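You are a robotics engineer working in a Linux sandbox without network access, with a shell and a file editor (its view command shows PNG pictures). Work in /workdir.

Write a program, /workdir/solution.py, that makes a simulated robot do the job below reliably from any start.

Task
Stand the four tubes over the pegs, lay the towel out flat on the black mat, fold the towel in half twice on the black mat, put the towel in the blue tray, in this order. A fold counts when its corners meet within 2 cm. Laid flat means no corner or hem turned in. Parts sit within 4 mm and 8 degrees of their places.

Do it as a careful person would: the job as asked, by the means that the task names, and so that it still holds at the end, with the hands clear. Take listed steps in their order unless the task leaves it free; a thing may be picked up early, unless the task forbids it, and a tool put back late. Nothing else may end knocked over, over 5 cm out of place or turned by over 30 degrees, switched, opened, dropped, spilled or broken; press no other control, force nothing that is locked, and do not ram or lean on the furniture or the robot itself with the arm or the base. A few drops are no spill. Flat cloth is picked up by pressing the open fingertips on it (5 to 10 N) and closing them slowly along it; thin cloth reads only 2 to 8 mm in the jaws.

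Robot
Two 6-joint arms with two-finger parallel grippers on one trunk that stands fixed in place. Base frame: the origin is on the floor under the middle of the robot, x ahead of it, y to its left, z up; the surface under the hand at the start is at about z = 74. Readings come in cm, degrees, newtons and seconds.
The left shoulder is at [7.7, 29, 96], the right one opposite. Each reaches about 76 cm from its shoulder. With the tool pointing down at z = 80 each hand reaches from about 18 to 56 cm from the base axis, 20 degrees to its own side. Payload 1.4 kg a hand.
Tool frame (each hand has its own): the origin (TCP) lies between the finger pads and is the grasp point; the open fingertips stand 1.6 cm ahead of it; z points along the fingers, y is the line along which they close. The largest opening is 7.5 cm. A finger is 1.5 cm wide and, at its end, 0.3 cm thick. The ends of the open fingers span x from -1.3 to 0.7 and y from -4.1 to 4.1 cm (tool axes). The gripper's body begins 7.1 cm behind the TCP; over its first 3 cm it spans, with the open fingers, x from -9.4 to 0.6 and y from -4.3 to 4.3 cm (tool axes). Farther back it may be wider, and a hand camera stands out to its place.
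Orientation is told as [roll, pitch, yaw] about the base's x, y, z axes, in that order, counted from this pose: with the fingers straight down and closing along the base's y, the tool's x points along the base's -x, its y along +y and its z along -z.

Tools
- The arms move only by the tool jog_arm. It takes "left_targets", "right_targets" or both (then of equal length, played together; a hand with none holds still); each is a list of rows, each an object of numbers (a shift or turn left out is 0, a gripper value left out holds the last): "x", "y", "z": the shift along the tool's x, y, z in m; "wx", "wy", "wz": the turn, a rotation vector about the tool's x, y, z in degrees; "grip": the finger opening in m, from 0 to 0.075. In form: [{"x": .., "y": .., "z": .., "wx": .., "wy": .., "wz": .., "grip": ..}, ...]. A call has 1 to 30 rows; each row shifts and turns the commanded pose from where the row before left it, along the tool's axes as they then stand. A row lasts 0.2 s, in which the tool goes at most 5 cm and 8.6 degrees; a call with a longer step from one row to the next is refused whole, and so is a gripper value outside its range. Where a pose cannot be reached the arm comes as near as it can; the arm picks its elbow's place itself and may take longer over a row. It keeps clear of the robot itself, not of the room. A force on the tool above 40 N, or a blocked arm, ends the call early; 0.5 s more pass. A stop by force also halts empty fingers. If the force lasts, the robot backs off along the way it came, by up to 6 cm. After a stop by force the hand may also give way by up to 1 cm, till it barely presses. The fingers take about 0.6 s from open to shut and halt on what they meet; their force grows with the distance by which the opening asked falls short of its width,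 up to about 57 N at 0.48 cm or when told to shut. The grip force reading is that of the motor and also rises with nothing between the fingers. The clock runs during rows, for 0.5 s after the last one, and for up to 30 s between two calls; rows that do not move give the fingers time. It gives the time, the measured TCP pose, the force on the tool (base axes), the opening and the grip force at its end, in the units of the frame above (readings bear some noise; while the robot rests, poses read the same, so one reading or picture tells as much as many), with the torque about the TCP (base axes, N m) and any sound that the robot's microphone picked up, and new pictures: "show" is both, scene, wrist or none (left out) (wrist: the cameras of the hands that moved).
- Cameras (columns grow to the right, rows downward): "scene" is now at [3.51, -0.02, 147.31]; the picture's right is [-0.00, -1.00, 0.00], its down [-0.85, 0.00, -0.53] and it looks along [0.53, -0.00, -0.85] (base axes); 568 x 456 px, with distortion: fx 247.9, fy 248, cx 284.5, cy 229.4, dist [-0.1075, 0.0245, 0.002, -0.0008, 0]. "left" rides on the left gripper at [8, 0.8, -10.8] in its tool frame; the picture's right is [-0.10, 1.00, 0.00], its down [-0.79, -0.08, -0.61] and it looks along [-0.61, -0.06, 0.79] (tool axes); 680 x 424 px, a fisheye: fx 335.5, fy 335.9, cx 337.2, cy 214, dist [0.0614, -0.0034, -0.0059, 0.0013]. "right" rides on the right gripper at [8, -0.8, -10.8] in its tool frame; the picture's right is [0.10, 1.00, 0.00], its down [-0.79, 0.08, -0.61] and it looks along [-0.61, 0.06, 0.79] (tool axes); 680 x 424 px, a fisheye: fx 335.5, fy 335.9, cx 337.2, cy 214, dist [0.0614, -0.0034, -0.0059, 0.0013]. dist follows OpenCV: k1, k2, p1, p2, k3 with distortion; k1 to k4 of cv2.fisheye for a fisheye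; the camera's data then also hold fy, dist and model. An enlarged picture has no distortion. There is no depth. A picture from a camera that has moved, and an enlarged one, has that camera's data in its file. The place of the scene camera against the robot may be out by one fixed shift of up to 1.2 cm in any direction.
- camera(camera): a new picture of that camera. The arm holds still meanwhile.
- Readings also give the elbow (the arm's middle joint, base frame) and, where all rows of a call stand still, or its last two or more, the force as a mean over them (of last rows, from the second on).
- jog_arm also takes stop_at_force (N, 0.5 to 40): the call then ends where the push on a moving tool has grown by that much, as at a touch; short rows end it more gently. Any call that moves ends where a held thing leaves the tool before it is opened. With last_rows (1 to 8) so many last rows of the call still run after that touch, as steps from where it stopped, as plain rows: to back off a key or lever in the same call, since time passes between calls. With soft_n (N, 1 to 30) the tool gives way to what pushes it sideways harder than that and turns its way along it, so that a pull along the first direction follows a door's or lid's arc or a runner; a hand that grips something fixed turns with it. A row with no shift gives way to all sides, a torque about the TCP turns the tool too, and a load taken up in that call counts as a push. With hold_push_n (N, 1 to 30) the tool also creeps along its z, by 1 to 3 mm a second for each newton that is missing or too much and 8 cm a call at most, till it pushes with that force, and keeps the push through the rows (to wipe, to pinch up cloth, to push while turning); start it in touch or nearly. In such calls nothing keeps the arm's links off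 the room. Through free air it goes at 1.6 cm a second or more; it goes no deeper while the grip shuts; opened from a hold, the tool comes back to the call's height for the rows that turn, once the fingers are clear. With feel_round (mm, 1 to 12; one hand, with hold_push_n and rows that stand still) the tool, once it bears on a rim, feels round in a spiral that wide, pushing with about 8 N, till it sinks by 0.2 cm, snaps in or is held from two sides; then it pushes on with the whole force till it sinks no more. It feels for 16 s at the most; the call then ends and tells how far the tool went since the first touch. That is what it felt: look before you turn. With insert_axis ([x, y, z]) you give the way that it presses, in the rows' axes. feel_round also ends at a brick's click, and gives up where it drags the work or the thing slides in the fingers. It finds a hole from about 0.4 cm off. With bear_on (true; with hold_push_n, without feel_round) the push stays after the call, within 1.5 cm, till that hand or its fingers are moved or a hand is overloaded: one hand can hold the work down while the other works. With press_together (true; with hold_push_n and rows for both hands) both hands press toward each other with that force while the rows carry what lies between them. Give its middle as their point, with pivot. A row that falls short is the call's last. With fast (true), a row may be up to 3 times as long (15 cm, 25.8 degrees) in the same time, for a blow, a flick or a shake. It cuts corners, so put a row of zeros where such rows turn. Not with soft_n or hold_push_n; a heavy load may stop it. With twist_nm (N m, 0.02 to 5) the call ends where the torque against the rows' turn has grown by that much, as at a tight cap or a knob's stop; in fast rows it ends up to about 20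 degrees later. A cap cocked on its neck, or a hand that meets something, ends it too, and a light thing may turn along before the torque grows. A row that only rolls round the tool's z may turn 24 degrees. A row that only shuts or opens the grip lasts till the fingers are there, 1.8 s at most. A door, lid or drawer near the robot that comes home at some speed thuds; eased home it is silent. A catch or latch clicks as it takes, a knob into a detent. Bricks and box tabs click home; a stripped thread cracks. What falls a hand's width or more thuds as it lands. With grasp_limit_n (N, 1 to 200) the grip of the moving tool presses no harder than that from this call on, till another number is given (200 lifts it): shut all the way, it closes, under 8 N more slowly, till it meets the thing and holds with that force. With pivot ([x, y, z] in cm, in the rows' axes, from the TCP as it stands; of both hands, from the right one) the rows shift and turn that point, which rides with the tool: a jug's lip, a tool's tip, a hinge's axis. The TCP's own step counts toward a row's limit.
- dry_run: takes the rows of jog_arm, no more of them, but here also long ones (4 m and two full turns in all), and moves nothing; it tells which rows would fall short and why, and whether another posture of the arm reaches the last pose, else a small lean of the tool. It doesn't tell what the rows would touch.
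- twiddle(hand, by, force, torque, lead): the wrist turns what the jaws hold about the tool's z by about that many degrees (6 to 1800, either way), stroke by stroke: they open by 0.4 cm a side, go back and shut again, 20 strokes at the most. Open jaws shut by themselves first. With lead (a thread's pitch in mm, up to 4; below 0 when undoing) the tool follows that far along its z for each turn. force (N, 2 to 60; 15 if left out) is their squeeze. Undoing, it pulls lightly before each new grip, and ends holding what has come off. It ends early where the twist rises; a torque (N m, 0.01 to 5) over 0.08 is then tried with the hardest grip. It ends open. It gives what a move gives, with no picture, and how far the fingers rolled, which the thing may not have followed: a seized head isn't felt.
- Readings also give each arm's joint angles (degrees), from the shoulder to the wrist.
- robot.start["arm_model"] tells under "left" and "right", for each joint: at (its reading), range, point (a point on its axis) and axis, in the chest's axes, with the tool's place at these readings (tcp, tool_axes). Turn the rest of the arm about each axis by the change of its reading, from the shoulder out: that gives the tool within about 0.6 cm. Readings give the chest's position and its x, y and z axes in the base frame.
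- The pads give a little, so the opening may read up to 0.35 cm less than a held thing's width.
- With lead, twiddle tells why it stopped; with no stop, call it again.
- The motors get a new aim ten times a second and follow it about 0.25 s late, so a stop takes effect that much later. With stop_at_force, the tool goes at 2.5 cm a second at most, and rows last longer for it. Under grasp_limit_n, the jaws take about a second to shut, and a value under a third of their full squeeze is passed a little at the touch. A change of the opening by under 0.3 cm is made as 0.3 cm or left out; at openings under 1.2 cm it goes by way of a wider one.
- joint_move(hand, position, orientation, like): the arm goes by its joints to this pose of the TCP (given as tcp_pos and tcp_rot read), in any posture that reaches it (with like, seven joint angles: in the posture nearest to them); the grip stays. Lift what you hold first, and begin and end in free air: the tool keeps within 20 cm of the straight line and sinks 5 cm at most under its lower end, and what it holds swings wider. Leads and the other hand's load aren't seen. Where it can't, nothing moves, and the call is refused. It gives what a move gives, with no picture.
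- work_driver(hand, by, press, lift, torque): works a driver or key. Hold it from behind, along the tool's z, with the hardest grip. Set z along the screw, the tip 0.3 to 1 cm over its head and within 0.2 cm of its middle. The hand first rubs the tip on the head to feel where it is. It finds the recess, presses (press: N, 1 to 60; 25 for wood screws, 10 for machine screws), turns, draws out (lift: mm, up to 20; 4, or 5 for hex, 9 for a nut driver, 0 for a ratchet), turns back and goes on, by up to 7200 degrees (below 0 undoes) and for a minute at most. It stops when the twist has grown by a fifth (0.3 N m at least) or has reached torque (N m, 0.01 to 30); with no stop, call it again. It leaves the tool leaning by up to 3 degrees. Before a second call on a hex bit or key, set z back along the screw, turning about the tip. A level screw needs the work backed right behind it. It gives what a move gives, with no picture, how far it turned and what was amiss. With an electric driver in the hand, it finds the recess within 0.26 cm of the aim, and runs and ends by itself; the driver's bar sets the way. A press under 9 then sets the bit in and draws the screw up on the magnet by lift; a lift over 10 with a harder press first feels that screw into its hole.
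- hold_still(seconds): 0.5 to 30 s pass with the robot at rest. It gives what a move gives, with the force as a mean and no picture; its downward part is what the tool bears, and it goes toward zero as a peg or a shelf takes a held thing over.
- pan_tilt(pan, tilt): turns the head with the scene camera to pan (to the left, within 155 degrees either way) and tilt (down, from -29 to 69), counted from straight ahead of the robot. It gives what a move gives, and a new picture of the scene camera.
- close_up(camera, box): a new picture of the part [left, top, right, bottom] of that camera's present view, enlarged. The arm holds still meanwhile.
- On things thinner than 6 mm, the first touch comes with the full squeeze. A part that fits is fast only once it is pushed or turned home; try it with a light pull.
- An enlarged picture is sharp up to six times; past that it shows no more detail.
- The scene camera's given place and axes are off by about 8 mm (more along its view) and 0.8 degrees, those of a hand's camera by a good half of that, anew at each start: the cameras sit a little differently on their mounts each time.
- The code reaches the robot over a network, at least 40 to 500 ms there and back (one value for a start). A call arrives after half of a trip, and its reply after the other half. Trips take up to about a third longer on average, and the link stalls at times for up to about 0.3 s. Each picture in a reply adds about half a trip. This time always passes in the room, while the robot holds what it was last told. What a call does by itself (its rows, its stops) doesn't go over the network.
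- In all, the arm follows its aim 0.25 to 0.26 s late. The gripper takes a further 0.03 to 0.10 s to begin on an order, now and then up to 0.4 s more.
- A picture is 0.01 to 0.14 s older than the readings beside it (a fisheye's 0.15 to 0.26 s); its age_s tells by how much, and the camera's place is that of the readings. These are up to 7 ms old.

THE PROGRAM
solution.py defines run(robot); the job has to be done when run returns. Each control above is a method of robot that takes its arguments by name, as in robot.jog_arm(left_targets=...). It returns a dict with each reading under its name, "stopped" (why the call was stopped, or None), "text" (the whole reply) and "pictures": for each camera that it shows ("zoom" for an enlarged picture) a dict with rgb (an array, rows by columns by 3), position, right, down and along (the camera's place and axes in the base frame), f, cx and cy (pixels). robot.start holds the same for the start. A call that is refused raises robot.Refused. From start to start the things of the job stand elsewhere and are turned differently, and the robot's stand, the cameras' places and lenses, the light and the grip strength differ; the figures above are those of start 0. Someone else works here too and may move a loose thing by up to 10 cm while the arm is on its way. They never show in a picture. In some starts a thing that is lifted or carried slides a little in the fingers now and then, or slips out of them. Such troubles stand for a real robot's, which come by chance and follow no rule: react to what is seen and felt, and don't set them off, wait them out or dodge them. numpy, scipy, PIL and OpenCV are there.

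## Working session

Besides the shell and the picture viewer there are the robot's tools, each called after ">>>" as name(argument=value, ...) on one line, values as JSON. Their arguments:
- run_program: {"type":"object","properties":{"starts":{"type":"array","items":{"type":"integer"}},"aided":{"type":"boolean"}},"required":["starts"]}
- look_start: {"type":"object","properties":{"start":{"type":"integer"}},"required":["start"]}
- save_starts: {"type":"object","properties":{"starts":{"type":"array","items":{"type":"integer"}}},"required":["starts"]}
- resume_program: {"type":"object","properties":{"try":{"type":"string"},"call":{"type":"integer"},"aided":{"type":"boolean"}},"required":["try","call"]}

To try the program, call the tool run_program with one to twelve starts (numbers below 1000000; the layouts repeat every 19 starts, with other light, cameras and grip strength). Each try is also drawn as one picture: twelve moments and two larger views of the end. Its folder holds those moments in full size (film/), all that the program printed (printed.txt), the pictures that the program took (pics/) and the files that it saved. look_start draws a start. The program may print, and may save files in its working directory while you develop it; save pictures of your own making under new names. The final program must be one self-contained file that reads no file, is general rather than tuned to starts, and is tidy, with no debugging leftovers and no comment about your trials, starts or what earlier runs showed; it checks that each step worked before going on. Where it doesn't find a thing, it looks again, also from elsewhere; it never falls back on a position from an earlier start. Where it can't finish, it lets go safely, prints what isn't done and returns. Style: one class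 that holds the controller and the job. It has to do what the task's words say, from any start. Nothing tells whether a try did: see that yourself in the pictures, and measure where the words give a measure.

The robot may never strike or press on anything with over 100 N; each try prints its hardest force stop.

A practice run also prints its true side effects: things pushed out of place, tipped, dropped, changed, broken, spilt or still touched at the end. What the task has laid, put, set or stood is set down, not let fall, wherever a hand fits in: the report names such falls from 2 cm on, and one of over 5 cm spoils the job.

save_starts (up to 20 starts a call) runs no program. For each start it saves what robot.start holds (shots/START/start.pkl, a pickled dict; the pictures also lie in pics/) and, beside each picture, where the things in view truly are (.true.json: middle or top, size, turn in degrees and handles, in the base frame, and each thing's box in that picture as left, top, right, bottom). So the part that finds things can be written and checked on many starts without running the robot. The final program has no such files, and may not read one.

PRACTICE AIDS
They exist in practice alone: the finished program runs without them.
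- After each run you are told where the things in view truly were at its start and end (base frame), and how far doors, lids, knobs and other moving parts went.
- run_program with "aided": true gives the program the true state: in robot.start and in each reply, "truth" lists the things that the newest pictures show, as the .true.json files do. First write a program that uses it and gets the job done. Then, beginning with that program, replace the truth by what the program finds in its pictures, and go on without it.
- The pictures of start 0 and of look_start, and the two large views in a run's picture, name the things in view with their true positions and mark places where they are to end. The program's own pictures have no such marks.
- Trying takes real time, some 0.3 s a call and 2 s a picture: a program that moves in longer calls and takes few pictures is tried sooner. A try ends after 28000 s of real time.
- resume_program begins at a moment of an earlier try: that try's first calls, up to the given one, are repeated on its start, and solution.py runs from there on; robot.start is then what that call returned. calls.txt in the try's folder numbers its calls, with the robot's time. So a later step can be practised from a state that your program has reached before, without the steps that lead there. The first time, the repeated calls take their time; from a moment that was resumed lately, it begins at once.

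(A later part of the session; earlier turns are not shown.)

```bash
cd /workdir && cat src/a_head.py src/h_cloth.py
```

```text
"""Stand four tubes over the pegs, spread the towel, fold it twice and put it in the tray.

Lengths are in cm and angles in degrees.  A pose is (position, 3 x 3 axes) of a hand's TCP.
"""
import contextlib
import itertools

import cv2
import numpy as np
from scipy import ndimage
from scipy.optimize import least_squares
from scipy.spatial.transform import Rotation

HANDS = ("left", "right")
OTHER = {"left": "right", "right": "left"}
SIDE = {"left": 1, "right": -1}
AHEAD, LEFT, UP = np.eye(3)
SIDES = np.array([-AHEAD, AHEAD, LEFT, -LEFT])  # of the spread towel: near, far, left, right
CORNERS = np.array([[0, 2], [0, 3], [1, 2], [1, 3]])  # the sides that meet in each
FINGERS_DOWN = np.diag([-1.0, 1.0, -1.0])

# The arm, with the joints in the order: yaw, shoulder, elbow, wrist pitch, wrist side, roll.
ARM_BASE = {"left": np.array([6.0, 30.0, 96.0]), "right": np.array([6.0, -30.0, 96.0])}
SHOULDER, UPPER_ARM, FOREARM, WRIST, HAND = 2.0, 26.4, (24.5, 6.0), 7.4, np.array([4.4, 0, 16.63])
LINKS = (([0, 0, 0], 2, 1, 0), ([SHOULDER, 0, 0], 1, 1, 0), ([0, 0, UPPER_ARM], 1, 1, 90),  # offset, axis, sign, zero
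         ([FOREARM[0], 0, FOREARM[1]], 1, 1, 90), ([0, 0, -WRIST], 0, 1, 0), ([0, 0, 0], 2, -1, 0))
JOINT_LOW = np.array([-140.0, -75.0, 29.0, -88.0, -88.0, -118.0])  # a straighter elbow wobbles
JOINT_HIGH = np.array([140.0, 118.0, 175.0, 88.0, 88.0, 118.0])
FRICTION = np.array([0.35, 1.3, 0.9, 0.75, 0.9, 0.8])  # how far a moving joint trails its aim
SAG = np.array([0.0, 0.2, 0.0, 0.1, 0.0, 0.0])
LAG = np.array([0.0, 0.0, 0.0, 0.7, 0.5, 0.5])  # in rows: the wrist follows later than the arm
STIFFNESS = np.array([80.0, 80.0, 80.0, 10.0, 10.0, 10.0])  # N m / rad
ROW_NAMES, ROW_LIMITS = ("x", "y", "z", "wx", "wy", "wz"), np.array([0.0495, 8.5])
FINGERTIP = np.array([0.0, 0.0, 1.6])
# The robot's shape: balls that hold hand, forearm and upper arm, points on the hand's body and
# camera (both in the tool's axes), and the rounded front edge (x, z, radius) of its plate.
HAND_BALLS = np.array([[0, 0, 0], [-4.4, 0, -9], [8, 0, -10.8], [-4.4, 0, -17]])
BALL_SIZES = np.r_[3.5, 7.7, 3.5, 6.5, [6.0] * 3, 8.0, [3.0] * 7]
HAND_SKIN = np.array([*itertools.product((-9.4, -6, -2.7, 0.6), (-4.3, -1.4, 1.4, 4.3), (-7.1,)),
                      *itertools.product((-9.4, 0.6), (-4.3, -1.4, 1.4, 4.3), (-10, -13)),
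                      *itertools.product((6, 10), (-2.5, 0, 2.5), (-12.6, -9))])
FINGER_SKIN = np.array([[x, side * (3 - z / 4), z] for side in (1, -1) for z in (1.6, -0.5, -2.5, -4.5, -6.5)
                        for x in (0.5, min(z, 0) - 1)])
PLATE_EDGE = (14.1, 82.3, 3.5)
PLATE_TOP = np.array([[15, 15, 86], [15, -15, 86], [7, -15, 86], [7, 15, 86]])
ROOM = 2.0  # what is wanted round the arm
# What the hand hides of its own camera's picture, and how unsure the calibrated figures are.
OWN_HAND = np.array([[60, 424], [85, 310], [165, 200], [235, 148], [280, 148], [275, 315],
                     [395, 315], [395, 148], [450, 148], [520, 200], [600, 310], [620, 424]])
ARM_DOUBT = np.r_[2, 2, 2, 3, 3, 3, 0.5, 0.5, 1.2, 1.2, 1.2, 0.3, 0.3, 0.3, 0.3, 0.3, 0.5, 0.4, 0.4, 0.4]
SCENE_DOUBT = np.r_[1.0, 1.0, 1.2, 0.8, 0.8, 0.8]
# Postures over the mat for calibrating: ahead, outward, height; heading inward, lean, tip inward.
CALIBRATION = ((-19, 18, 20, -20, 10, 30), (-7, 12, 11, -20, -30, 10), (-5, 1, 11, -30, -20, 10),
               (-8, 6, 11, -50, 20, 30), (6, 7, 11, 0, 20, 0), (-16, -2, 20, 30, 10, 0),
               (3, 17, 14, 110, 20, -10), (-17, 16, 14, 70, -20, -10))

TABLE_Z, MAT_Z = 74.0, 74.3
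BASE_Z = 75.45  # of the drainer
TUBE = np.array([[0, 1.33], [6.25, 1.33], [6.5, 1.13]])  # rings: height, radius
PEG = np.array([[0, 0.85], [3.2, 0.85], [3.6, 0.45]])
PEG_SPACING = 6.0
PEG_BIAS = 0.2  # how much farther off than the held tube a peg seems to the hand's camera
CELL = 0.1  # of plan views
GREY = 60.0  # pictures are balanced so that dark grey has this value
TOWEL = (33.5, 25.5)  # length and width
HEM = (1.1, 3.6)  # how far the outermost red stripes may be from the towel's edges
CHECK = 5.0  # from stripe to stripe
TRAY, TRAY_FLOOR, TRAY_RIM = np.array([11.0, 9.0]), 74.4, 76.2  # half its length and width, and its heights
FLING = 14.0  # cm a row: so fast that the cloth's free edge trails behind
PASSES = 24  # how often the towel may be laid anew
# The ways of the two folds: the part of the way, the height as a share of the way, and the part of the last tilt.
ARCH = ((0.1, 0.15, -0.3), (0.3, 0.34, 0), (0.5, 0.4, 0.35), (0.73, 0.27, 0.85), (0.91, 0.11, 1), (1, 0, 1))
PEEL = ((0.07, 0.08, 0), (0.17, 0.12, 0.1), (0.33, 0.14, 0.4), (0.8, 0.13, 1), (0.95, 0.07, 1), (1, 0, 1))


class Unfinished(Exception):
    """A step could not be done."""


class Blocked(Unfinished):
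    """A hand met something, or lost what it held."""


class Job:
    """The controller and the job."""

    def __init__(self, robot):
        self.robot = robot
        self.now = dict(robot.start)
        self.arm_error = {hand: np.zeros(len(ARM_DOUBT)) for hand in HANDS}
        self.scene_error = np.zeros(6)
        self.gains = {}
        self.sightings = []
        self.mat = None  # x, y, yaw, half depth, half width
        self.wall = np.inf  # its y
        self.obstacles = []  # upright cylinders: x, y, radius, top
        self.sent, self.goal, self.lead = {}, {}, {}
        self.tube = None  # foot and axis, in the tool's axes, of the tube that is held
        self.tabs = {}  # how the cloth lies in each hand that holds it
        self.dice = np.random.default_rng(0)  # so that a step is not tried twice in the very same way
        turns = np.stack(self.every(*[np.arange(-96, 97, 12)] * 3), -1)
        self.nudges = Rotation.from_rotvec(turns[self.length(turns) < 100], degrees=True).as_matrix()

    # ---------------------------------------------------------- handling the towel

    def hold(self, hand, edge, inward, deep, out, dip=1.5, offs=(0, -10, 10), other=None, edges=None):
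        """How to pinch the cloth at a point of its edge: one fingertip lands that deep inward, the other that far out.

        dip is the tilt that lets both touch, and offs are the turns that the pinch may have.  edges, at a
        corner, are the directions of the edge that is to be stretched between the hands and of the other one.
        """
        off, flip, lean = self.every(offs, (90, -90), range(-30, 61, 10))
        heading = self.heading(inward) + off
        inward = self.level(heading)
        frames = Rotation.from_rotvec(dip * np.cross(inward, UP), degrees=True).as_matrix() @ self.axes(heading + flip, lean)
        tips = np.r_[edge[:2], MAT_Z + (deep + out) / 2 * np.radians(dip - 1.5)] + (deep - out) / 2 * inward
        cost = 0.3 * np.abs(lean) + 0.4 * np.abs(off) - 12 * self.level(heading + flip) @ self.level(self.bearing(hand, edge))
        if edges is not None:
            cost += 30 * (frames[..., 0] @ (edges[0] - edges[1]) > 0)
        i, room = self.best(hand, [tips, tips + 7 * UP], frames, cost, other)
        tab = None if edges is None else edges @ self.turn(90 * np.cross(inward[i], UP)) @ frames[i]
        return dict(tip=tips[i], frame=frames[i], room=room, opening=deep + out, inward=inward[i], tab=tab,
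                    closing=inward[i] + np.radians(min(dip, 0)) * UP)

    def corner_hold(self, hand, corner, toward=None, other=None, bite=1.3):
        """How to pinch a corner; toward is the direction of its edge to the other hand, if that is known."""
        edges = corner["edges"]
        spot = corner["tip"] + bite * edges.sum(0)
        if toward is None:
            return self.hold(hand, spot, edges.sum(0), 1.3, bite + 1.4, offs=range(-45, 46, 15), other=other)
        edges = edges[np.argsort(-edges @ toward)]
        offs = np.arange(0, 91, 15) * np.cross(edges[1], edges[0])[2]
        return self.hold(hand, spot, edges[1], 1.3, bite + 1.4, offs=offs, other=other, edges=edges)

    def press(self, holds, force):
        """Set the open fingertips down and press them on."""
        def above(height):
            return {hand: self.at_tip(hold["tip"] + height * UP, hold["frame"]) for hand, hold in holds.items()}

        self.sweep(above(6), grip=max(hold["opening"] for hold in holds.values()))
        self.glide({hand: [pose] for hand, pose in above(1.4).items()}, step=2.5)
        self.settle(*holds, within=0.25, tries=3)
        self.glide({hand: [pose] for hand, pose in above(0).items()}, step=0.7)
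        self.follow({hand: [self.goal[hand]] for hand in holds}, forces=dict.fromkeys(holds, -force * UP))

    def pinch(self, holds, force=10.0):
        """Press the open fingertips down and close them slowly along the cloth."""
        self.press(holds, force)
        openings = np.r_[np.arange(max(hold["opening"] for hold in holds.values()) - 0.33, 0.8, -0.33), 0, 0]
        try:
            self.send({hand: [self.sent[hand]] * len(openings) for hand in holds}, dict.fromkeys(holds, openings))
        except Blocked:  # cloth that shifts between the closing fingers is taken for lost
            self.grip(dict.fromkeys(holds, 0))
        self.tabs.update({hand: hold["tab"] for hand, hold in holds.items()})

    def slide(self, holds, openings, force, push):
        """Open or close the pressed fingers so that the inner one stays put and only the outer one slides.

        push is the first guess of the force, inward, that this takes.
        """
        first = max(hold["opening"] for hold in holds.values())
        off = {hand: (self.tip(hand) - hold["tip"]) @ hold["inward"] for hand, hold in holds.items()}
        pushes = dict.fromkeys(holds, push)
        for opening in openings:
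            paths = {}
            for hand, hold in holds.items():
                tip = hold["tip"] + off[hand] * hold["inward"] + (first - max(opening, 0.6)) / 2 * hold["closing"]
                paths[hand] = [self.joints_for(hand, self.at_tip(tip, hold["frame"]))]
            forces = {hand: pushes[hand] * hold["inward"] - force * UP for hand, hold in holds.items()}
            try:
                self.follow(paths, dict.fromkeys(holds, opening), forces=forces)
            except Blocked:  # cloth that shifts between the fingers is taken for lost
                self.follow(paths, dict.fromkeys(holds, opening), forces=forces)
            for hand, hold in holds.items():
                gone = (self.tip(hand) - hold["tip"]) @ hold["inward"] - off[hand]
                pushes[hand] += 3 * ((first - self.now[hand + "_width"]) / 2 - gone)
        self.follow({hand: [self.joints_for(hand, self.at_tip(self.tip(hand), hold["frame"]))] for hand, hold in holds.items()})

    def gather(self, holds, force=5.0):
        """Pinch an edge without shifting the cloth: the outer finger sweeps it against the inner one."""
        self.press(holds, force)
        self.slide(holds, np.r_[np.arange(max(hold["opening"] for hold in holds.values()) - 0.5, 0.9, -0.5), 0], force, 0.55 * force)
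        self.tabs.update({hand: hold["tab"] for hand, hold in holds.items()})

    def smooth(self, strokes, reach, dip=4.0, force=5.0):
        """Hold the cloth down with one finger and stroke it flat with the other (hand: spot and direction)."""
        holds = {hand: self.hold(hand, spot, -out, 0, 0.6, -dip, offs=(0, -15, 15)) for hand, (spot, out) in strokes.items()}
        for hand, hold in holds.items():
            hold["tip"][2] = strokes[hand][0][2]
        self.press(holds, force)
        self.slide(holds, np.linspace(0.6, reach, int(reach) + 1)[1:], force, -0.3 * force)
        self.rise(*holds)

    def pat(self, hems):
        """Press hems flat (hand: a point of the hem and the direction out over it)."""
        holds = {hand: self.hold(hand, point, -out, 1.4, -0.4, offs=(0, -15, 15)) for hand, (point, out) in hems.items()}
        self.press(holds, 8)
        self.rise(*holds)

    def rise(self, *hands):
        """Take the fingers straight up off the cloth."""
        self.glide({hand: [(self.aim(hand)[0] + height * UP, self.aim(hand)[1]) for height in (0.5, 1.5, 5)] for hand in hands}, 2)

    def smooth_corners(self, corners, height):
        """Stroke near corners (hand: where the tip belongs) out along their diagonals, and park."""
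        outward = {hand: self.unit(SIDE[hand] * LEFT - AHEAD) for hand in corners}
        self.smooth({hand: (tip - 4.6 * outward[hand] + height * UP, outward[hand]) for hand, tip in corners.items()}, 4.6,
                    self.P["cdip"])
        self.pat({hand: (tip - 0.2 * outward[hand], outward[hand]) for hand, tip in corners.items()})
        self.park(*corners)

    def lift(self, holds, height=2.0):
        """Lift what was pinched a little; True if all hands then hold cloth."""
        self.glide({hand: [self.at_tip(self.tip(hand) + height * UP, hold["frame"])] for hand, hold in holds.items()}, step=1.5)
        return all(map(self.holding, holds))

    def holding(self, hand):
        return hand in self.tabs and 0.05 < self.now[hand + "_width"] < 2.4

    def lead_tips(self, ways, step=3.5):
        """Lead fingertips through points with axes near to wanted ones (hand: list of both)."""
        at = {hand: self.aim(hand) for hand in ways}
        poses = {hand: [] for hand in ways}
        for stage in zip(*ways.values()):
            at = {hand: self.at_tip(tip, at[hand][1]) for hand, (tip, _) in zip(ways, stage)}
            for hand, (tip, frame) in zip(ways, stage):
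                at[hand] = self.easy(hand, tip, frame, at[hand][1], at.get(OTHER[hand]))
                poses[hand].append(at[hand])
        self.glide(poses, step)

    def let_go(self, outward, low=0.4, fall=0.3):
        """Open the fingers a little and stroke the pinched edges flat, outward (hand: direction), and park.

        The strokes end that low, and begin by fall higher.
        """
        self.grip(dict.fromkeys(outward, 1.5))
        ways = {}
        for hand, out in outward.items():
            start, frame = np.r_[self.tip(hand)[:2], MAT_Z], self.aim(hand)[1]
            strokes = ((0.4, low + fall), (1.5, low + 0.7 * fall), (2.5, low + 0.2 * fall), (3.7, low), (4, 3.5), (2.5, 10))
            ways[hand] = [(start + far * out + height * UP, frame) for far, height in strokes]
            self.tabs.pop(hand, None)
        self.lead_tips({hand: way[:-1] for hand, way in ways.items()}, step=1.4)
        self.lead_tips({hand: way[-1:] for hand, way in ways.items()})
        self.park(*outward)

    def put_down(self):
        """After a mishap: lower what is still held onto the mat, let go of it and park."""
        for hand in sorted(HANDS, key=self.holding):
            if self.holding(hand) and self.tip(hand)[2] > MAT_Z + 4:
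                with contextlib.suppress(Blocked):
                    self.carry({held: [[*self.mat[:2], MAT_Z + 2.5] + 12 * SIDE[held] * LEFT]
                                for held in filter(self.holding, HANDS)}, 0)
            self.tabs.pop(hand, None)
            with contextlib.suppress(Blocked):
                self.grip({hand: 3.5})
                self.lead_tips({hand: [(np.maximum(self.tip(hand), [27, -99, MAT_Z + 12]), self.aim(hand)[1])]}, step=2)
            with contextlib.suppress(Blocked):
                self.park(hand)

    # --------------------------------------------------------- spreading the towel

    def carry(self, ways, tilts, yaw=0.0, step=3.5):
        """Lead the fingertips through points (hand: list), the cloth leaving the jaws tilted that far toward a yaw."""
        def axes(hand, tilt):
            tab = self.tabs[hand]
            if tab is None:
                tab = np.array([[0, -SIDE[hand] * 0.87, 0.5], [0, SIDE[hand] * 0.5, 0.87]])
            sheet = np.array([-SIDE[hand] * LEFT, -UP]) @ (self.about(2, yaw) @ self.about(1, -tilt)).T
            return Rotation.align_vectors(sheet, tab)[0].as_matrix()

        self.lead_tips({hand: [(tip, axes(hand, tilt)) for tip, tilt in zip(tips, np.broadcast_to(tilts, len(tips)))]
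                        for hand, tips in ways.items()}, step)

    def span(self):
        return self.length(self.tip("left") - self.tip("right"))

    def abreast(self, middles, width, yaw=0.0):
        """Ways for both hands, that far apart, about a way of the middle between them."""
        return {hand: np.array(middles) + SIDE[hand] * width / 2 * self.level(yaw + 90) for hand in HANDS}

    def home(self):
        """Where the middle of the spread towel's near edge belongs: on the mat, and in good reach."""
        return np.array([np.clip(44.5, self.mat[0] - 1.5, self.mat[0] + 2.9) - TOWEL[1] / 2,
                         np.clip(2, self.mat[1] - 1, self.mat[1] + 2), MAT_Z])

    def hang(self):
        """Lift the cloth that both hands hold clear of the mat and stretch it; gives the length between them."""
        width = np.clip(self.span() - 3, 17, 27)
        top = np.array([52, self.home()[1], MAT_Z + TOWEL[0] + 4])
        self.carry({hand: [self.tip(hand) + 14 * UP, way[0]] for hand, way in self.abreast([top], width).items()}, (0, 20))
        while width - self.span() < 1.2 and width < 44 and all(map(self.holding, HANDS)):
            width += 2
            self.carry(self.abreast([top], width), 20, step=1)
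        return self.span()

    def lay(self, width):
        """Fling the cloth that hangs from both hands onto the mat, toward the robot, and let go.

        Held by a short edge it is laid askew, which brings a long edge into reach.
        """
        near, depth, yaw = self.home() + 2.2 * AHEAD, TOWEL[1], 0
        if width < 27:
            near, depth, yaw = np.array([34, self.mat[1] - 6, MAT_Z]), TOWEL[0] - 2, 25
        away = self.level(yaw)
        self.carry(self.abreast([near + (depth + 3) * away + (depth + 4) * UP], width, yaw), 20, yaw)
        self.call("hold_still", seconds=0.5)
        way = near + np.outer([0.9, 0.62, 0.32, 0.05], (depth + 3) * away) + np.outer([1.03, 0.75, 0.38, 0.11], depth * UP)
        self.carry(self.abreast(way, width, yaw), 30, yaw, FLING)
        self.carry(self.abreast([near + 1.5 * UP], width, yaw), 40, yaw, 1.5)
        self.let_go({hand: self.level(yaw + 180 - 30 * SIDE[hand]) for hand in HANDS}, fall=0.1)

    def trail(self, hand):
        """Let the cloth hang from one hand, fling it onto the mat toward that hand's side, and let go."""
        way = np.array([[0, -12, 38], [0, -9, 35], [0, 0, 26], [0, 10, 16], [0, 16, 7], [0, 18, 2]]) * [1, SIDE[hand], 1]
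        way = way + [min(self.mat[0] + 2, 45), self.mat[1], MAT_Z]
        self.tabs[hand] = None
        self.carry({hand: [np.r_[self.tip(hand)[:2], way[0, 2] - 6], way[0]]}, 30)
        self.call("hold_still", seconds=0.5)
        self.carry({hand: way[1:-1]}, 30, step=FLING)
        self.carry({hand: way[-1:]}, 10, step=1.5)
        self.let_go({hand: SIDE[hand] * LEFT}, low=1.0)

    def fetch_towel(self):
        """Grip the heaped towel wherever it lies, deeper till the fingers hold some of it, and trail it onto the mat."""
        spot = self.find_heap() + [-2, 0, 0] + self.dice.uniform(-2, 2, 3) * [1, 1, 0]
        hand = "left" if spot[1] > 0 else "right"
        heading, lean = self.every(self.bearing(hand, spot) + np.array([0, -20, 20]), range(0, 61, 10))
        frames, spot[2] = self.axes(heading, lean), TABLE_Z + 0.8
        frame = frames[self.best(hand, [spot, spot + 10 * UP], frames, 0.3 * lean + 0.1 * np.abs(heading - heading[0]))[0]]
        self.sweep({hand: self.at_tip(spot + 11 * UP, frame)}, grip=2.5)
        self.tabs[hand] = None
        for height in (1.6, 0.8, 0):
            self.move(hand, self.at_tip(spot + (height + 2.5) * UP, frame), step=2, grip=2.5)
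            self.settle(hand)
            self.move(hand, self.at_tip(spot + height * UP, frame), step=1.5)
            self.grip({hand: 0})
            if self.now[hand + "_width"] > 0.13:
                break
        self.move(hand, self.at_tip(spot + 11 * UP, frame))
        if not self.holding(hand):
            raise Blocked("the fingers got no hold of the towel")
        self.trail(hand)

    def pair(self, plan, bite):
        """Holds for both hands at the two tips that promise most: best the ends of a long edge."""
        pairs = []
        for left, right in itertools.permutations(self.tips(plan), 2):
            apart, toward = self.length(right["tip"] - left["tip"]), self.unit(right["tip"] - left["tip"])
            edge = min((left["edges"] @ toward).max(), (-right["edges"] @ toward).max()) > 0.87
            long = TOWEL[0] - 5 < apart < TOWEL[0] + 1.5
            cost = (left["doubt"] + right["doubt"] - 2 * edge - long * (1 + 3 * edge) + 0.3 * max(22 - apart, 0)
                    + toward[1] - 0.03 * (left["tip"][0] + right["tip"][0]) + self.dice.uniform(0, 1))
            if apart > 15 and toward[1] < 0.3:
                pairs.append((cost, left, right, toward if edge else None))
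        for _, left, right, toward in sorted(pairs, key=lambda pair: pair[0]):
            first = self.corner_hold("left", left, toward, bite=bite)
            second = self.corner_hold("right", right, None if toward is None else -toward,
                                      self.at_tip(first["tip"], first["frame"]), bite)
            if min(first["room"], second["room"]) > 0.5:
                return {"left": first, "right": second}
        return None

    def lay_anew(self, plan, misses):
        """Pick the towel up by two tips and lay it down again; True if both hands held it.

        misses tells how often in a row that has failed.
        """
        holds = self.pair(plan, 1.3 + 0.4 * (misses % 3)) if plan["area"] > 150 and misses < 4 else None
        if holds is None:
            self.fetch_towel()
            return True
        self.pinch(holds)
        if self.lift(holds):
            width = self.hang()
            if all(map(self.holding, HANDS)):
                self.lay(width - 0.3)
                return True
        elif misses < 2 or not any(map(self.holding, HANDS)):
            self.let_go({hand: -hold["inward"] for hand, hold in holds.items()}, low=0.6)
            return False
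        for hand in filter(self.holding, HANDS):
            self.tabs.pop(OTHER[hand])
            self.grip({OTHER[hand]: 3.5})
            self.move(OTHER[hand], (self.aim(OTHER[hand])[0] + 5 * UP, self.aim(OTHER[hand])[1]))
            self.park(OTHER[hand])
            self.trail(hand)
            return True
        raise Blocked("the towel slipped out of the fingers")

    def spread_towel(self):
        """Lay the towel anew, and stroke its curled corners out, till it is seen to lie flat on the mat."""
        misses = 0
        for passes in range(PASSES):
            try:
                plan = self.see_towel()
                towel = self.spread(plan)
                if towel and towel["missing"][:2].max() > 0.65:
                    self.smooth_corners({hand: towel["corners"][i] for i, hand in enumerate(HANDS) if towel["missing"][i] > 0.65}, 0)
                    plan = self.see_towel()
                    towel = self.spread(plan)
                if towel and self.ready_to_fold(towel, passes / PASSES):
                    return towel
                misses = 0 if self.lay_anew(plan, misses) else misses + 1
            except Blocked as trouble:
                print("while spreading the towel:", trouble)
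                self.put_down()
                misses += 1
        raise Unfinished("the towel would not lie flat")
```

```bash
cd /workdir && cat src/i_fold.py dev/bench.py dev/e45.py
```

```text
    # ----------------------------------------------------------- folding the towel

    def fold_over(self, holds, ways, arch, tilt):
        """Lead the held edges over their ways (hand: start and end), tilting the fingers back that far."""
        paths = {}
        for hand, (start, end) in ways.items():
            way = end - start
            paths[hand] = [(start + part * way + max(height * self.length(way), 1.4) * UP,
                            self.turn(tilted * tilt * np.cross(UP, self.unit(way))) @ holds[hand]["frame"])
                           for part, height, tilted in arch]
        self.lead_tips(paths, step=2)
        self.settle(*holds)
        if not all(map(self.holding, holds)):
            raise Blocked("the towel slipped out of the fingers")

    def release(self, *hands):
        self.grip(dict.fromkeys(hands, 3))
        self.rise(*hands)
        self.tabs.clear()

    def fold_first(self, corners):
        """Fold the far edge onto the near one, with a hand at each corner."""
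        near, far = corners[:2], corners[2:]
        toward, along = self.unit((near - far).sum(0)), self.unit(far[1] - far[0])
        holds = {hand: self.hold(hand, corner + self.P["inset"] * SIDE[hand] * along, toward, 2.7, 0.9, offs=[0]) for hand, corner in zip(HANDS, far)}
        self.gather(holds)
        starts = {hand: np.r_[self.tip(hand)[:2], MAT_Z] for hand in HANDS}
        if not self.lift(holds, 1):
            self.let_go(dict.fromkeys(HANDS, -toward))
            return False
        along = self.unit(near[1] - near[0])
        across = self.length(starts["left"] - starts["right"]) / 2 * along
        aside = ((starts["left"] + starts["right"]) / 2 - far.mean(0)) @ along + self.P["bias"]
        ends = {hand: near.mean(0) + aside * along - SIDE[hand] * across - self.P["short"] * np.cross(along, UP) for hand in HANDS}
        self.fold_over(holds, {hand: (starts[hand], ends[hand]) for hand in HANDS}, ARCH, self.P["tilt1"])
        self.release(*HANDS)
        self.mark("open1")
        self.smooth_corners(dict(zip(HANDS, near + self.P["bias"] * along)), 0.2)
        return True

    def fold_second(self, left, right):
        """Fold the left end onto the right one, given the near corners of both."""
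        along = self.unit(right - left)
        holds = {"left": self.hold("left", left + self.P["a"] * np.cross(UP, along), along, 3.5, 0.8, 3, offs=[0])}
        self.gather(holds)
        start = np.r_[self.tip("left")[:2], MAT_Z]
        if not self.lift(holds, 0.8):
            self.let_go({"left": -along}, low=0.8)
            return False
        end = right + (start - left) - ((start - left) @ along + self.P["extra"]) * along
        self.fold_over(holds, {"left": (start, end)}, PEEL, self.P["tilt2"])
        self.release("left")
        self.mark("open2")
        self.smooth({"left": (end - 4.3 * along + 0.4 * UP, along)}, 7.4, self.P["idip"], 7)
        self.mark("iron2")
        self.pat({"left": (end + self.P["extra"] * along, along)})
        self.pat({"left": (right + 1.0 * np.cross(UP, along), along)})
        self.park("left")
        return True

    # ------------------------------------------------------ the towel into the tray

    def draw_into_tray(self, plan):
        """Pinch the folded towel in the middle of its last fold, and draw it over the rim into the tray."""
        middle, along = self.find_tray()
        points = plan["grid"][plan["cloth"]]
        points = points[np.abs(points[:, 0] - np.percentile(points[:, 0], (2, 98)).mean()) < 1]
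        holds = {"left": self.hold("left", points[points[:, 1].argmax()], -LEFT, self.P["deep"], self.P["out"], self.P["dip"], offs=[0])}
        self.pinch(holds, self.P["force"])
        if not self.lift(holds):
            self.let_go({"left": LEFT}, low=1.2)
            return None

        def over(way):
            frame = self.about(2, self.heading(along) - 90) @ holds["left"]["frame"]
            return [(middle + far * along + height * UP, frame) for far, height in way]

        self.lead_tips({"left": [(self.tip("left") + [0, 3, 2], holds["left"]["frame"]), *over([(-17, 6)])]}, step=2)
        self.call("hold_still", seconds=0.5)
        middle, along = self.fit_tray(self.look("left")) or (middle, along)
        self.lead_tips({"left": over([(-14, 6), (-3, 6), (4.3, 4.8), (6.3, 1.3)])}, step=2)
        self.grip({"left": 2.5})
        self.tabs.pop("left")
        self.withdraw("left")
        return middle, along
import json
def layers(j):
    C=j.corners_true()[0]
    return None if C is None else C[j.order][[1,3,2,0]]
def R(x): return None if x is None else np.round(np.nan_to_num(x,nan=99),2).tolist()
def rec(j,tag,**kw):
    L=layers(j); j.log('REC',json.dumps(dict(tag=tag,round=j.round,P=j.P,pic=j.last,L=R(L),**{k:R(v) for k,v in kw.items()})))
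def mark(j,tag): j.look('scene'); rec(j,tag,tips=[j.tip(h) for h in HANDS])
Dev.mark=mark
def folds(j,t):
    F,m=t['corners'],t['margins']; T=j.corners_true()[0]; j.order=np.linalg.norm(F[:,None]-T,axis=2).argmin(1)
    rec(j,'flat',F=F,m=m,missing=t['missing']); j.towel=t; j.save(f'flat{j.round}')
    j.tag='fold1'
    if not j.fold_first(F): return j.log('MISS fold1')
    plan=j.see_towel(); T=[j.top_corner(plan,SIDES[[0,b]],m[[1,b]]) for b in (2,3)]
    rec(j,'fold1',TL=T[0][0],TR=T[1][0],seen=[T[0][1],T[1][1]],area=plan['area']); j.save(f'fold1{j.round}')
    j.tag='fold2'
    if not j.fold_second(F[0],F[1]): return j.log('MISS fold2')
    plan=j.see_towel(MAT_Z+0.7); T=j.top_corner(plan,SIDES[[0,3]],m[[0,2]])
    rec(j,'fold2',T=T[0],seen=T[1],area=plan['area']); j.save(f'fold2{j.round}')
def once(j):
    j.tag='see'; folds(j,j.spread_towel())
def bench(j):
    j.P=params(j.no); j.calibrate(); j.true_scene(); j.save('cal'); j.round=0
    while j.now['t']<UNTIL:
        j.P=params(j.no+j.round*5)
        try: once(j)
        except Blocked: j.put_down()
        j.round+=1
UNTIL=800
def params(n): return dict(cdip=(2,3.5)[n%2],inset=(1.5,2.5)[n//2%2],bias=0.0,short=2.7,tilt1=15,a=(6.4,5.2)[n//2%2],extra=3.2,tilt2=(10,0,20)[n%3],idip=(4,6)[n//3%2])
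main=bench
```

```bash
cd /workdir && cat src/g_cloth_see.py src/c_motion.py
```

```text
    # ------------------------------------------------------------ seeing the towel

    def plan_view(self, view, middle, half, z=MAT_Z):
        """A picture laid onto the level z as seen from above: rows along x, columns along y."""
        x, y = (middle[i] + np.arange(-half[i], half[i], CELL) for i in (0, 1))
        grid = np.stack([*np.meshgrid(x, y, indexing="ij"), np.full((len(x), len(y)), z)], -1)
        rgb = cv2.remap(view["rgb"], self.project(view, grid).astype(np.float32), None, cv2.INTER_CUBIC)
        return rgb, grid

    def cloth(self, rgb, dark):
        """Where a picture in which the mat is that dark shows the towel's white or red, and how red it is."""
        light, over_red, over_blue = self.tints(rgb, 0.8)
        pale = (light > 1.8 * dark) & (over_red + over_blue < 0.22) & (over_blue > -0.2) & (over_red < 0.12)
        red = (over_red < -0.15) & (over_blue < 0.25) & (light * np.exp(-over_red) > 1.4 * dark)
        cloth = ndimage.binary_fill_holes(ndimage.binary_closing(ndimage.binary_opening(pale | red), iterations=2))
        white = np.percentile(-over_red[cloth], 30) if cloth.any() else 0
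        return cloth, np.where(cloth, -over_red - white, 0)

    @staticmethod
    def sample(plan, image, points):
        """The values that an image of a plan view has at points."""
        cells = (np.asarray(points)[..., :2] - plan["grid"][0, 0, :2]) / CELL
        return ndimage.map_coordinates(image, np.moveaxis(cells, -1, 0), order=1, output=float, cval=-9)

    def towel_plan(self, view, middle, half, z, dark=None):
        """The towel, lying at about the height z, as seen from above; dark is the mat's brightness, if it is not in view."""
        rgb, grid = self.plan_view(view, middle, half, z)
        cloth, red = self.cloth(rgb, dark or np.percentile(rgb[50:-50, 50:-50, 1], 20) + 4)
        for x, y, *_ in self.obstacles:
            cloth &= self.length(grid[..., :2] - [x, y]) > 5.5
        cloth = self.largest(cloth)
        inside = CELL * (ndimage.distance_transform_edt(cloth) - ndimage.distance_transform_edt(~cloth))
        plan = dict(rgb=rgb, grid=grid, cloth=cloth, red=red * cloth, inside=inside, area=cloth.sum() * CELL ** 2)
        return dict(plan, crossings=self.crossings(plan))

    def crossings(self, plan):
        """The crossings of the red stripes: each one's point and the directions of its two stripes."""
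        red = ndimage.gaussian_filter(plan["red"], 0.15 / CELL)
        peaks = (red == ndimage.maximum_filter(red, round(1.5 / CELL))) & (red > 0.45)
        headings = np.arange(0, 180, 3)
        arms = np.r_[-1.5:-0.6:0.2, 0.7:1.6:0.2][:, None, None] * self.level(headings)
        square = np.abs(np.abs(headings[:, None] - headings) - 90)
        found = []
        for point in plan["grid"][peaks]:
            stripe = np.minimum(self.sample(plan, plan["red"], point + arms), 0.3).mean(0)
            pair = np.argmax(np.where(square < 35, stripe[:, None] + stripe - 2e-5 * square ** 2, -1))
            found.append((point, self.level(headings[list(divmod(pair, len(headings)))])))
        return found

    def hems(self, plan, point, directions):
        """How far the cloth goes on from a point in some directions; 9 where that is more than a check."""
        steps = np.arange(0, CHECK, 0.05)
        outside = self.sample(plan, plan["inside"], point + steps[:, None, None] * directions) < 0
        return np.where(outside.any(0), steps[outside.argmax(0)], 9)

    def corners(self, plan):
        """The towel's corners that lie open on the mat, told from the ends of folds by their stripes.

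        Each has its tip, the directions of its two edges, a doubt, and how much of the tip is missing.
        """
        found = []
        for (point, stripes), signs in itertools.product(plan["crossings"], itertools.product((1, -1), repeat=2)):
            edges = stripes * np.array(signs)[:, None]
            hems = self.hems(plan, point, -edges)
            tip = point - hems @ edges
            rim = self.sample(plan, plan["inside"], tip + np.arange(1, 6)[:, None, None] * edges)
            missing = -self.sample(plan, plan["inside"], [tip])[0]
            doubt = (3 * np.abs(hems - np.clip(hems, *HEM)).sum() + 2 * max(3.6 - hems.sum(), 0)
                     + 2 * abs(edges[0] @ edges[1]) + 3 * np.minimum(np.abs(rim), 1).mean() + max(missing, 0))
            if doubt < 3:
                found.append(dict(tip=tip, edges=edges, doubt=doubt, missing=missing))
        found.sort(key=lambda corner: corner["doubt"])
        return [corner for i, corner in enumerate(found)
                if all(self.length(corner["tip"] - better["tip"]) > 2 for better in found[:i])]

    def margins(self, plan):
        """How far the outermost stripes of the spread towel are from its SIDES."""
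        hems = np.array([self.hems(plan, point, SIDES) for point, _ in plan["crossings"]]).reshape(-1, 4)
        return np.array([np.median(side[side < HEM[1] + 0.6]) if (side < HEM[1] + 0.6).any() else 0 for side in hems.T])

    def top_corner(self, plan, outward, margins):
        """Where a corner of the uppermost layer would lie if it were pressed flat, and how much of that was seen.

        outward are the directions out over its two edges, and margins those of these edges.  Each of the
        four crossings that are nearest to the corner tells where it is.
        """
        checks, weights = np.array([[0, 0], [1, 0], [0, 1], [1, 1]]), np.array([0.55, 0.18, 0.18, 0.09])
        tips = []
        for point, stripes in plan["crossings"]:
            along = outward @ stripes.T
            ways = self.unit((stripes * np.sign(along)[..., None])[[0, 1], np.abs(along).argmax(1)] + outward)
            tips.append(point * [1, 1, 0] + MAT_Z * UP + (margins + CHECK * checks - 0.1) @ ways)
        tips, weights = np.reshape(tips, (-1, 3)), np.tile(weights, len(tips))
        votes = weights * (self.length(tips[:, None] - tips) < 1.6)
        seen = votes.sum(1)
        tips = votes @ tips / seen[:, None]
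        likely = ((votes > 0).sum(1) > 1) & (self.sample(plan, plan["inside"], tips) > np.where(seen > 0.5, -2.3, -1.8))
        if not likely.any():
            return np.full(3, np.nan), 0
        best = np.argmax(np.where(likely, tips @ outward.sum(0) + 2.5 * seen, -np.inf))
        return tips[best], seen[best]

    def farthest(self, plan, direction):
        """The towel's farthest point in a direction, told like a corner."""
        points = plan["grid"][plan["cloth"]]
        tip = points[np.argmax(points @ direction)]
        inward = self.heading(points[self.length(points - tip) < 3.5].mean(0) - tip)
        return dict(tip=tip, edges=self.level(inward + np.array([45, -45])), doubt=4, missing=0)

    def tips(self, plan):
        """The open corners, and the other points that stick out."""
        found = list(plan["corners"])
        for direction in self.level(np.arange(0, 360, 45)):
            tip = self.farthest(plan, direction)
            if all(self.length(tip["tip"] - known["tip"]) > 4 for known in found):
                found.append(tip)
        return found

    def see_towel(self, z=MAT_Z + 0.3):
        """A new look at the mat and the table beyond it: their plan view, with the towel's open corners."""
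        middle, half = self.mat[:2] + [3, 0], self.mat[3:] + [6, 2.5]
        view = self.close_look(self.overview, [*middle, z] + np.stack(self.every((-1, 1), (-1, 1), [0]), -1) * [*half, 0])
        plan = self.towel_plan(view, middle, half, z)
        return dict(plan, corners=self.corners(plan))

    def spread(self, plan):
        """If the towel lies open and square to the mat: its CORNERS, how much of each tip is missing, and its margins."""
        if plan["area"] < 0.95 * TOWEL[0] * TOWEL[1]:
            return None
        margins = self.margins(plan)
        corners = np.array([self.top_corner(plan, SIDES[sides], margins[sides])[0] for sides in CORNERS])
        sides = np.r_[corners[::2, 1] - corners[1::2, 1] - TOWEL[0], corners[2:, 0] - corners[:2, 0] - TOWEL[1]]
        if not np.all(np.abs(sides) < 1.5):
            return None
        return dict(corners=corners, missing=-self.sample(plan, plan["inside"], corners), margins=margins, area=plan["area"])

    def ready_to_fold(self, towel, leeway):
        """Whether the open towel lies flat, on the mat and in reach.

        It is a little out of square, and should lean to the right: the second fold takes that back.
        """
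        corners = towel["corners"]
        off_mat = np.abs((corners[:, :2] - self.mat[:2]) @ self.about(2, self.mat[2])[:2, :2]) - self.mat[3:]
        lean = (corners[2:] - corners[:2]).mean(0) @ self.unit((corners[::2] - corners[1::2]).sum(0))
        return ((towel["missing"] - [0.8, 0.8, 0.6, 0.6]).max() < 0.3 * leeway and towel["area"] > (0.98 - 0.01 * leeway) * TOWEL[0] * TOWEL[1]
                and off_mat.max() < -0.3 and corners[:, 0].min() > 27 - leeway and lean < 0.3 + 2 * leeway ** 2)

    def find_heap(self):
        """The middle of the heaped towel, known by its red stripes."""
        middle, half = np.array([50, self.mat[1] + 4, TABLE_Z + 2.5]), np.array([32, 45, 0])
        for shift in (0, 12, -12):
            view = self.close_look(self.overview, middle + np.stack(self.every((-1, 1), (-1, 1), [0]), -1) * half)
            rgb, grid = self.plan_view(view, middle, half, middle[2])
            stripes = ndimage.binary_opening(self.cloth(rgb, GREY)[1] > 0.2) & (grid[..., 1] < self.wall)
            patch = self.largest(ndimage.distance_transform_edt(~stripes) < 2.5 / CELL) & stripes
            if patch.sum() * CELL ** 2 > 5:
                return np.percentile(grid[patch], (2, 98), axis=0).mean(0)
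            self.sweep({hand: (self.parked(hand)[0] + [6, shift - 12, 0], self.parked(hand)[1]) for hand in HANDS})
            self.call("hold_still", seconds=0.5)
        raise Unfinished("the towel was not found")


    def fit_tray(self, view):
        """The middle of the tray's floor and the direction of its length; None if too little of its blue is seen."""
        rgb, grid = (image[::3, ::3] for image in self.plan_view(view, (45, self.mat[1] + 5), (35, 55), (TABLE_Z + TRAY_RIM) / 2))
        signs = (self.tints(rgb)[2] < -0.25).astype(np.float32) - self.table_and_grey(rgb)[0]
        patch, fits = np.stack(np.meshgrid(*[np.arange(-18, 18.1, 3 * CELL)] * 2, indexing="ij"), -1), []
        for heading in range(0, 180, 2):
            out = (np.abs(patch @ self.about(2, heading)[:2, :2]) - TRAY - 0.3).max(-1)
            score = cv2.filter2D(signs, -1, np.where(out < 0, 1.0, -1.0 * (out < 1.5)), borderType=cv2.BORDER_CONSTANT)
            fits.append((score.max() * (3 * CELL) ** 2, heading, grid.reshape(-1, 3)[score.argmax()]))
        score, heading, middle = max(fits, key=lambda fit: fit[0])
        return (np.r_[middle[:2], TRAY_FLOOR], self.level(heading)) if score > 150 else None

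    def find_tray(self):
        """Look for the tray from the head, then from the left hand, till it is seen."""
        tray = self.fit_tray(self.look("scene"))
        for x in (30, 42):
            if tray is None:
                self.sweep({"left": (np.array([x, self.mat[1] + 25, TABLE_Z + 24]), self.axes())}, grip=7.5)
                self.call("hold_still", seconds=0.5)
                tray = self.fit_tray(self.look("left")) or self.fit_tray(self.look("scene"))
        if tray is None:
            raise Unfinished("the tray was not found")
        return tray

    def see_from_hand(self, hand, middle, half, z):
        """The plan view of the towel about a point, as a hand's camera sees it from above."""
        spot = np.r_[middle[:2], TABLE_Z + 17]
        self.sweep({hand: self.easy(hand, spot, self.axes(), self.axes())}, grip=7.5)
        self.call("hold_still", seconds=0.5)
        return self.towel_plan(self.look(hand), middle, half, z, GREY)

    # -------------------------------------------------------------------- motion

    def call(self, tool, **arguments):
        reply = getattr(self.robot, tool)(**arguments)
        self.now.update(reply)
        return reply

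    def swing(self, hand, q):
        """Go to joint angles by the robot's own joint move, which also tells what it aims at; True if it got there."""
        p, frame = self.chain(hand, q)[0]
        angles = Rotation.from_matrix(frame @ FINGERS_DOWN).as_euler("xyz", degrees=True)
        try:
            there = not self.call("joint_move", hand=hand, position=p.tolist(), orientation=angles.tolist())["stopped"]
        except self.robot.Refused:
            there = False
        self.sent[hand] = q if there else self.joints(hand)
        return there

    def take_over(self, hand, q):
        """Start afresh from joint angles."""
        self.swing(hand, q)
        self.goal[hand], self.lead[hand] = self.sent[hand], np.zeros(6)

    def send(self, aims, grips=None, fast=False):
        """Play joint aims (hand: list) and openings (hand: one number, or one for each of the first aims)."""
        path, firsts = [dict(self.sent)], []
        for aim in zip(*aims.values()):
            for parts in itertools.count(1):
                steps = {hand: np.linspace(path[-1][hand], q, parts + 1) for hand, q in zip(aims, aim)}
                if all(np.all(self.length(self.rows(hand, steps[hand]).reshape(-1, 2, 3)) < ROW_LIMITS * (3 if fast else 1))
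                       for hand in aims):
                    break
            firsts.append(len(path) - 1)
            path += [{hand: steps[hand][i + 1] for hand in aims} for i in range(parts)]
        rows = {hand: [dict(zip(ROW_NAMES, row)) for row in self.rows(hand, np.array([q[hand] for q in path])).tolist()]
                for hand in aims}
        for hand, openings in (grips or {}).items():
            for first, opening in zip(firsts, np.atleast_1d(openings)):
                rows[hand][first]["grip"] = float(opening) / 100
        for first in range(0, len(path) - 1, 30):
            reply = self.call("jog_arm", fast=fast, **{hand + "_targets": rows[hand][first:first + 30] for hand in aims})
            self.sent.update(path[:first + 31][-1])
            short = [hand for hand in aims if hand + " hand out of reach" in reply["text"]]
            if reply["stopped"] or not all(self.swing(hand, self.sent[hand]) for hand in short):
                for hand in aims:
                    self.take_over(hand, self.joints(hand))
                raise Blocked(reply["stopped"] or "a pose was out of reach")

    def rows(self, hand, path):
        """The rows of jog_arm that lead along a path of joint angles."""
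        p, frames = self.chain(hand, path)[0]
        shifts = np.einsum("nij,ni->nj", frames[:-1], np.diff(p, axis=0)) / 100
        return np.c_[shifts, self.turn_between(frames[:-1], frames[1:])]

    def follow(self, paths, grips=None, fast=False, forces=None):
        """Follow paths of joint angles, each joint's aim leading it by its friction and its lag.

        forces (hand: vector, in N) are what the fingertips are to exert meanwhile.
        """
        aims = {hand: [] for hand in paths}
        for hand, path in paths.items():
            for q in np.clip([*path, path[-1]], JOINT_LOW + 1, JOINT_HIGH - 1):
                change, self.goal[hand] = q - self.goal[hand], q
                self.lead[hand] = np.clip(self.lead[hand] + 6 * change, -FRICTION, FRICTION)
                (p, frame), points, spins = self.chain(hand, q)
                torque = np.cross(spins, p + frame @ FINGERTIP - points) @ (forces[hand] if forces else 0 * UP) / 100
                ahead = self.lead[hand] + np.clip(LAG * change, -6, 6) + np.degrees(torque / STIFFNESS)
                aims[hand].append(np.clip(q + ahead - SAG, JOINT_LOW, JOINT_HIGH))
        self.send(aims, grips, fast)

    def line(self, a, b, count):
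        turn = self.turn_between(a[1], b[1])
        return [(a[0] + (b[0] - a[0]) * s, a[1] @ self.turn(turn * s))
                for s in np.arange(1, count + 1) / count]

    def glide(self, ways, step=3.5, grips=None):
        """Move hands together in straight lines through their lists of poses."""
        at = {hand: self.aim(hand) for hand in ways}
        paths = {hand: [] for hand in ways}
        for poses in zip(*ways.values()):
            to = dict(zip(ways, poses))
            count = 1 + int(max(max(self.length(to[hand][0] - at[hand][0]) / step,
                                    self.angle_between(at[hand][1], to[hand][1]) / max(7.5, 1.7 * step)) for hand in ways))
            for hand in ways:
                paths[hand] += [self.joints_for(hand, pose) for pose in self.line(at[hand], to[hand], count)]
            at = to
        self.follow(paths, grips, fast=step > 5)

    def move(self, hand, *poses, step=3.5, grip=None):
        self.glide({hand: poses}, step, None if grip is None else {hand: grip})

    def sweep(self, poses, grip=None):
        """Move hands (hand: pose) through free air, evenly in their joints, in an arch if need be."""
        ends = {hand: np.array([self.goal[hand], self.joints_for(hand, pose)]) for hand, pose in poses.items()}
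        count = max(int(np.ptp(ends[hand], axis=0).max() / 15) + 2 for hand in ends)
        arch = np.sin(np.linspace(0, np.pi, count + 1))[:, None] * UP
        paths = {}
        for hand in ends:
            p, frame = self.true_pose(hand, np.linspace(*ends[hand], count + 1))
            p[:, 2] = np.maximum(p[:, 2], np.linspace(p[0, 2], p[-1, 2], count + 1))
            ways = (p + np.arange(0, 13, 3)[:, None, None] * arch, frame)
            room = np.minimum(self.room(hand, (ways[0], np.broadcast_to(frame, (5, *frame.shape)))), ROOM)
            paths[hand] = self.joints_for(hand, (ways[0][np.argmax(room.sum(1).round(1))], frame))[1:]
        self.follow(paths, None if grip is None else dict.fromkeys(paths, grip))

    def settle(self, *hands, within=0.2, tries=4):
        """Nudge the joints that friction has left short, till the hands are where they were sent."""
        for _ in range(tries):
            aims = {}
            for hand in hands:
                (p, frame), (goal, goal_frame) = self.pose(hand), self.aim(hand)
                if max(np.linalg.norm(p - goal), np.linalg.norm(self.turn_between(frame, goal_frame)) / 6) < within:
                    continue
                short, lead = self.goal[hand] - self.joints(hand), self.lead[hand]
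                pushing = short * lead > 0
                nudged = np.where(pushing, np.sign(short) * np.maximum(np.abs(lead + short), 0.8 * FRICTION),
                                  0.8 * FRICTION * np.sign(short))
                self.lead[hand] = np.clip(np.where(np.abs(short) > within / 2, nudged, lead),
                                          -2.5 * FRICTION, 2.5 * FRICTION)
                aims[hand] = [np.clip(self.goal[hand] + self.lead[hand] - SAG, JOINT_LOW, JOINT_HIGH)]
            if not aims:
                return
            self.send(aims)

    def grip(self, openings):
        """Open or shut fingers (hand: opening) while the hands stand."""
        self.send({hand: [self.sent[hand]] for hand in openings}, openings)

    def squeeze(self, hands, force):
        """Limit how hard, and so how fast, the fingers shut."""
        for hand in hands:
            self.call("jog_arm", grasp_limit_n=force, **{hand + "_targets": [{"x": 0}]})

    def parked(self, hand):
        return ARM_BASE[hand] + [13.5, -1 if hand == "left" else -5, 0], self.axes(-15 if hand == "left" else -5)

    def park(self, *hands):
        self.sweep({hand: self.parked(hand) for hand in hands})
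```

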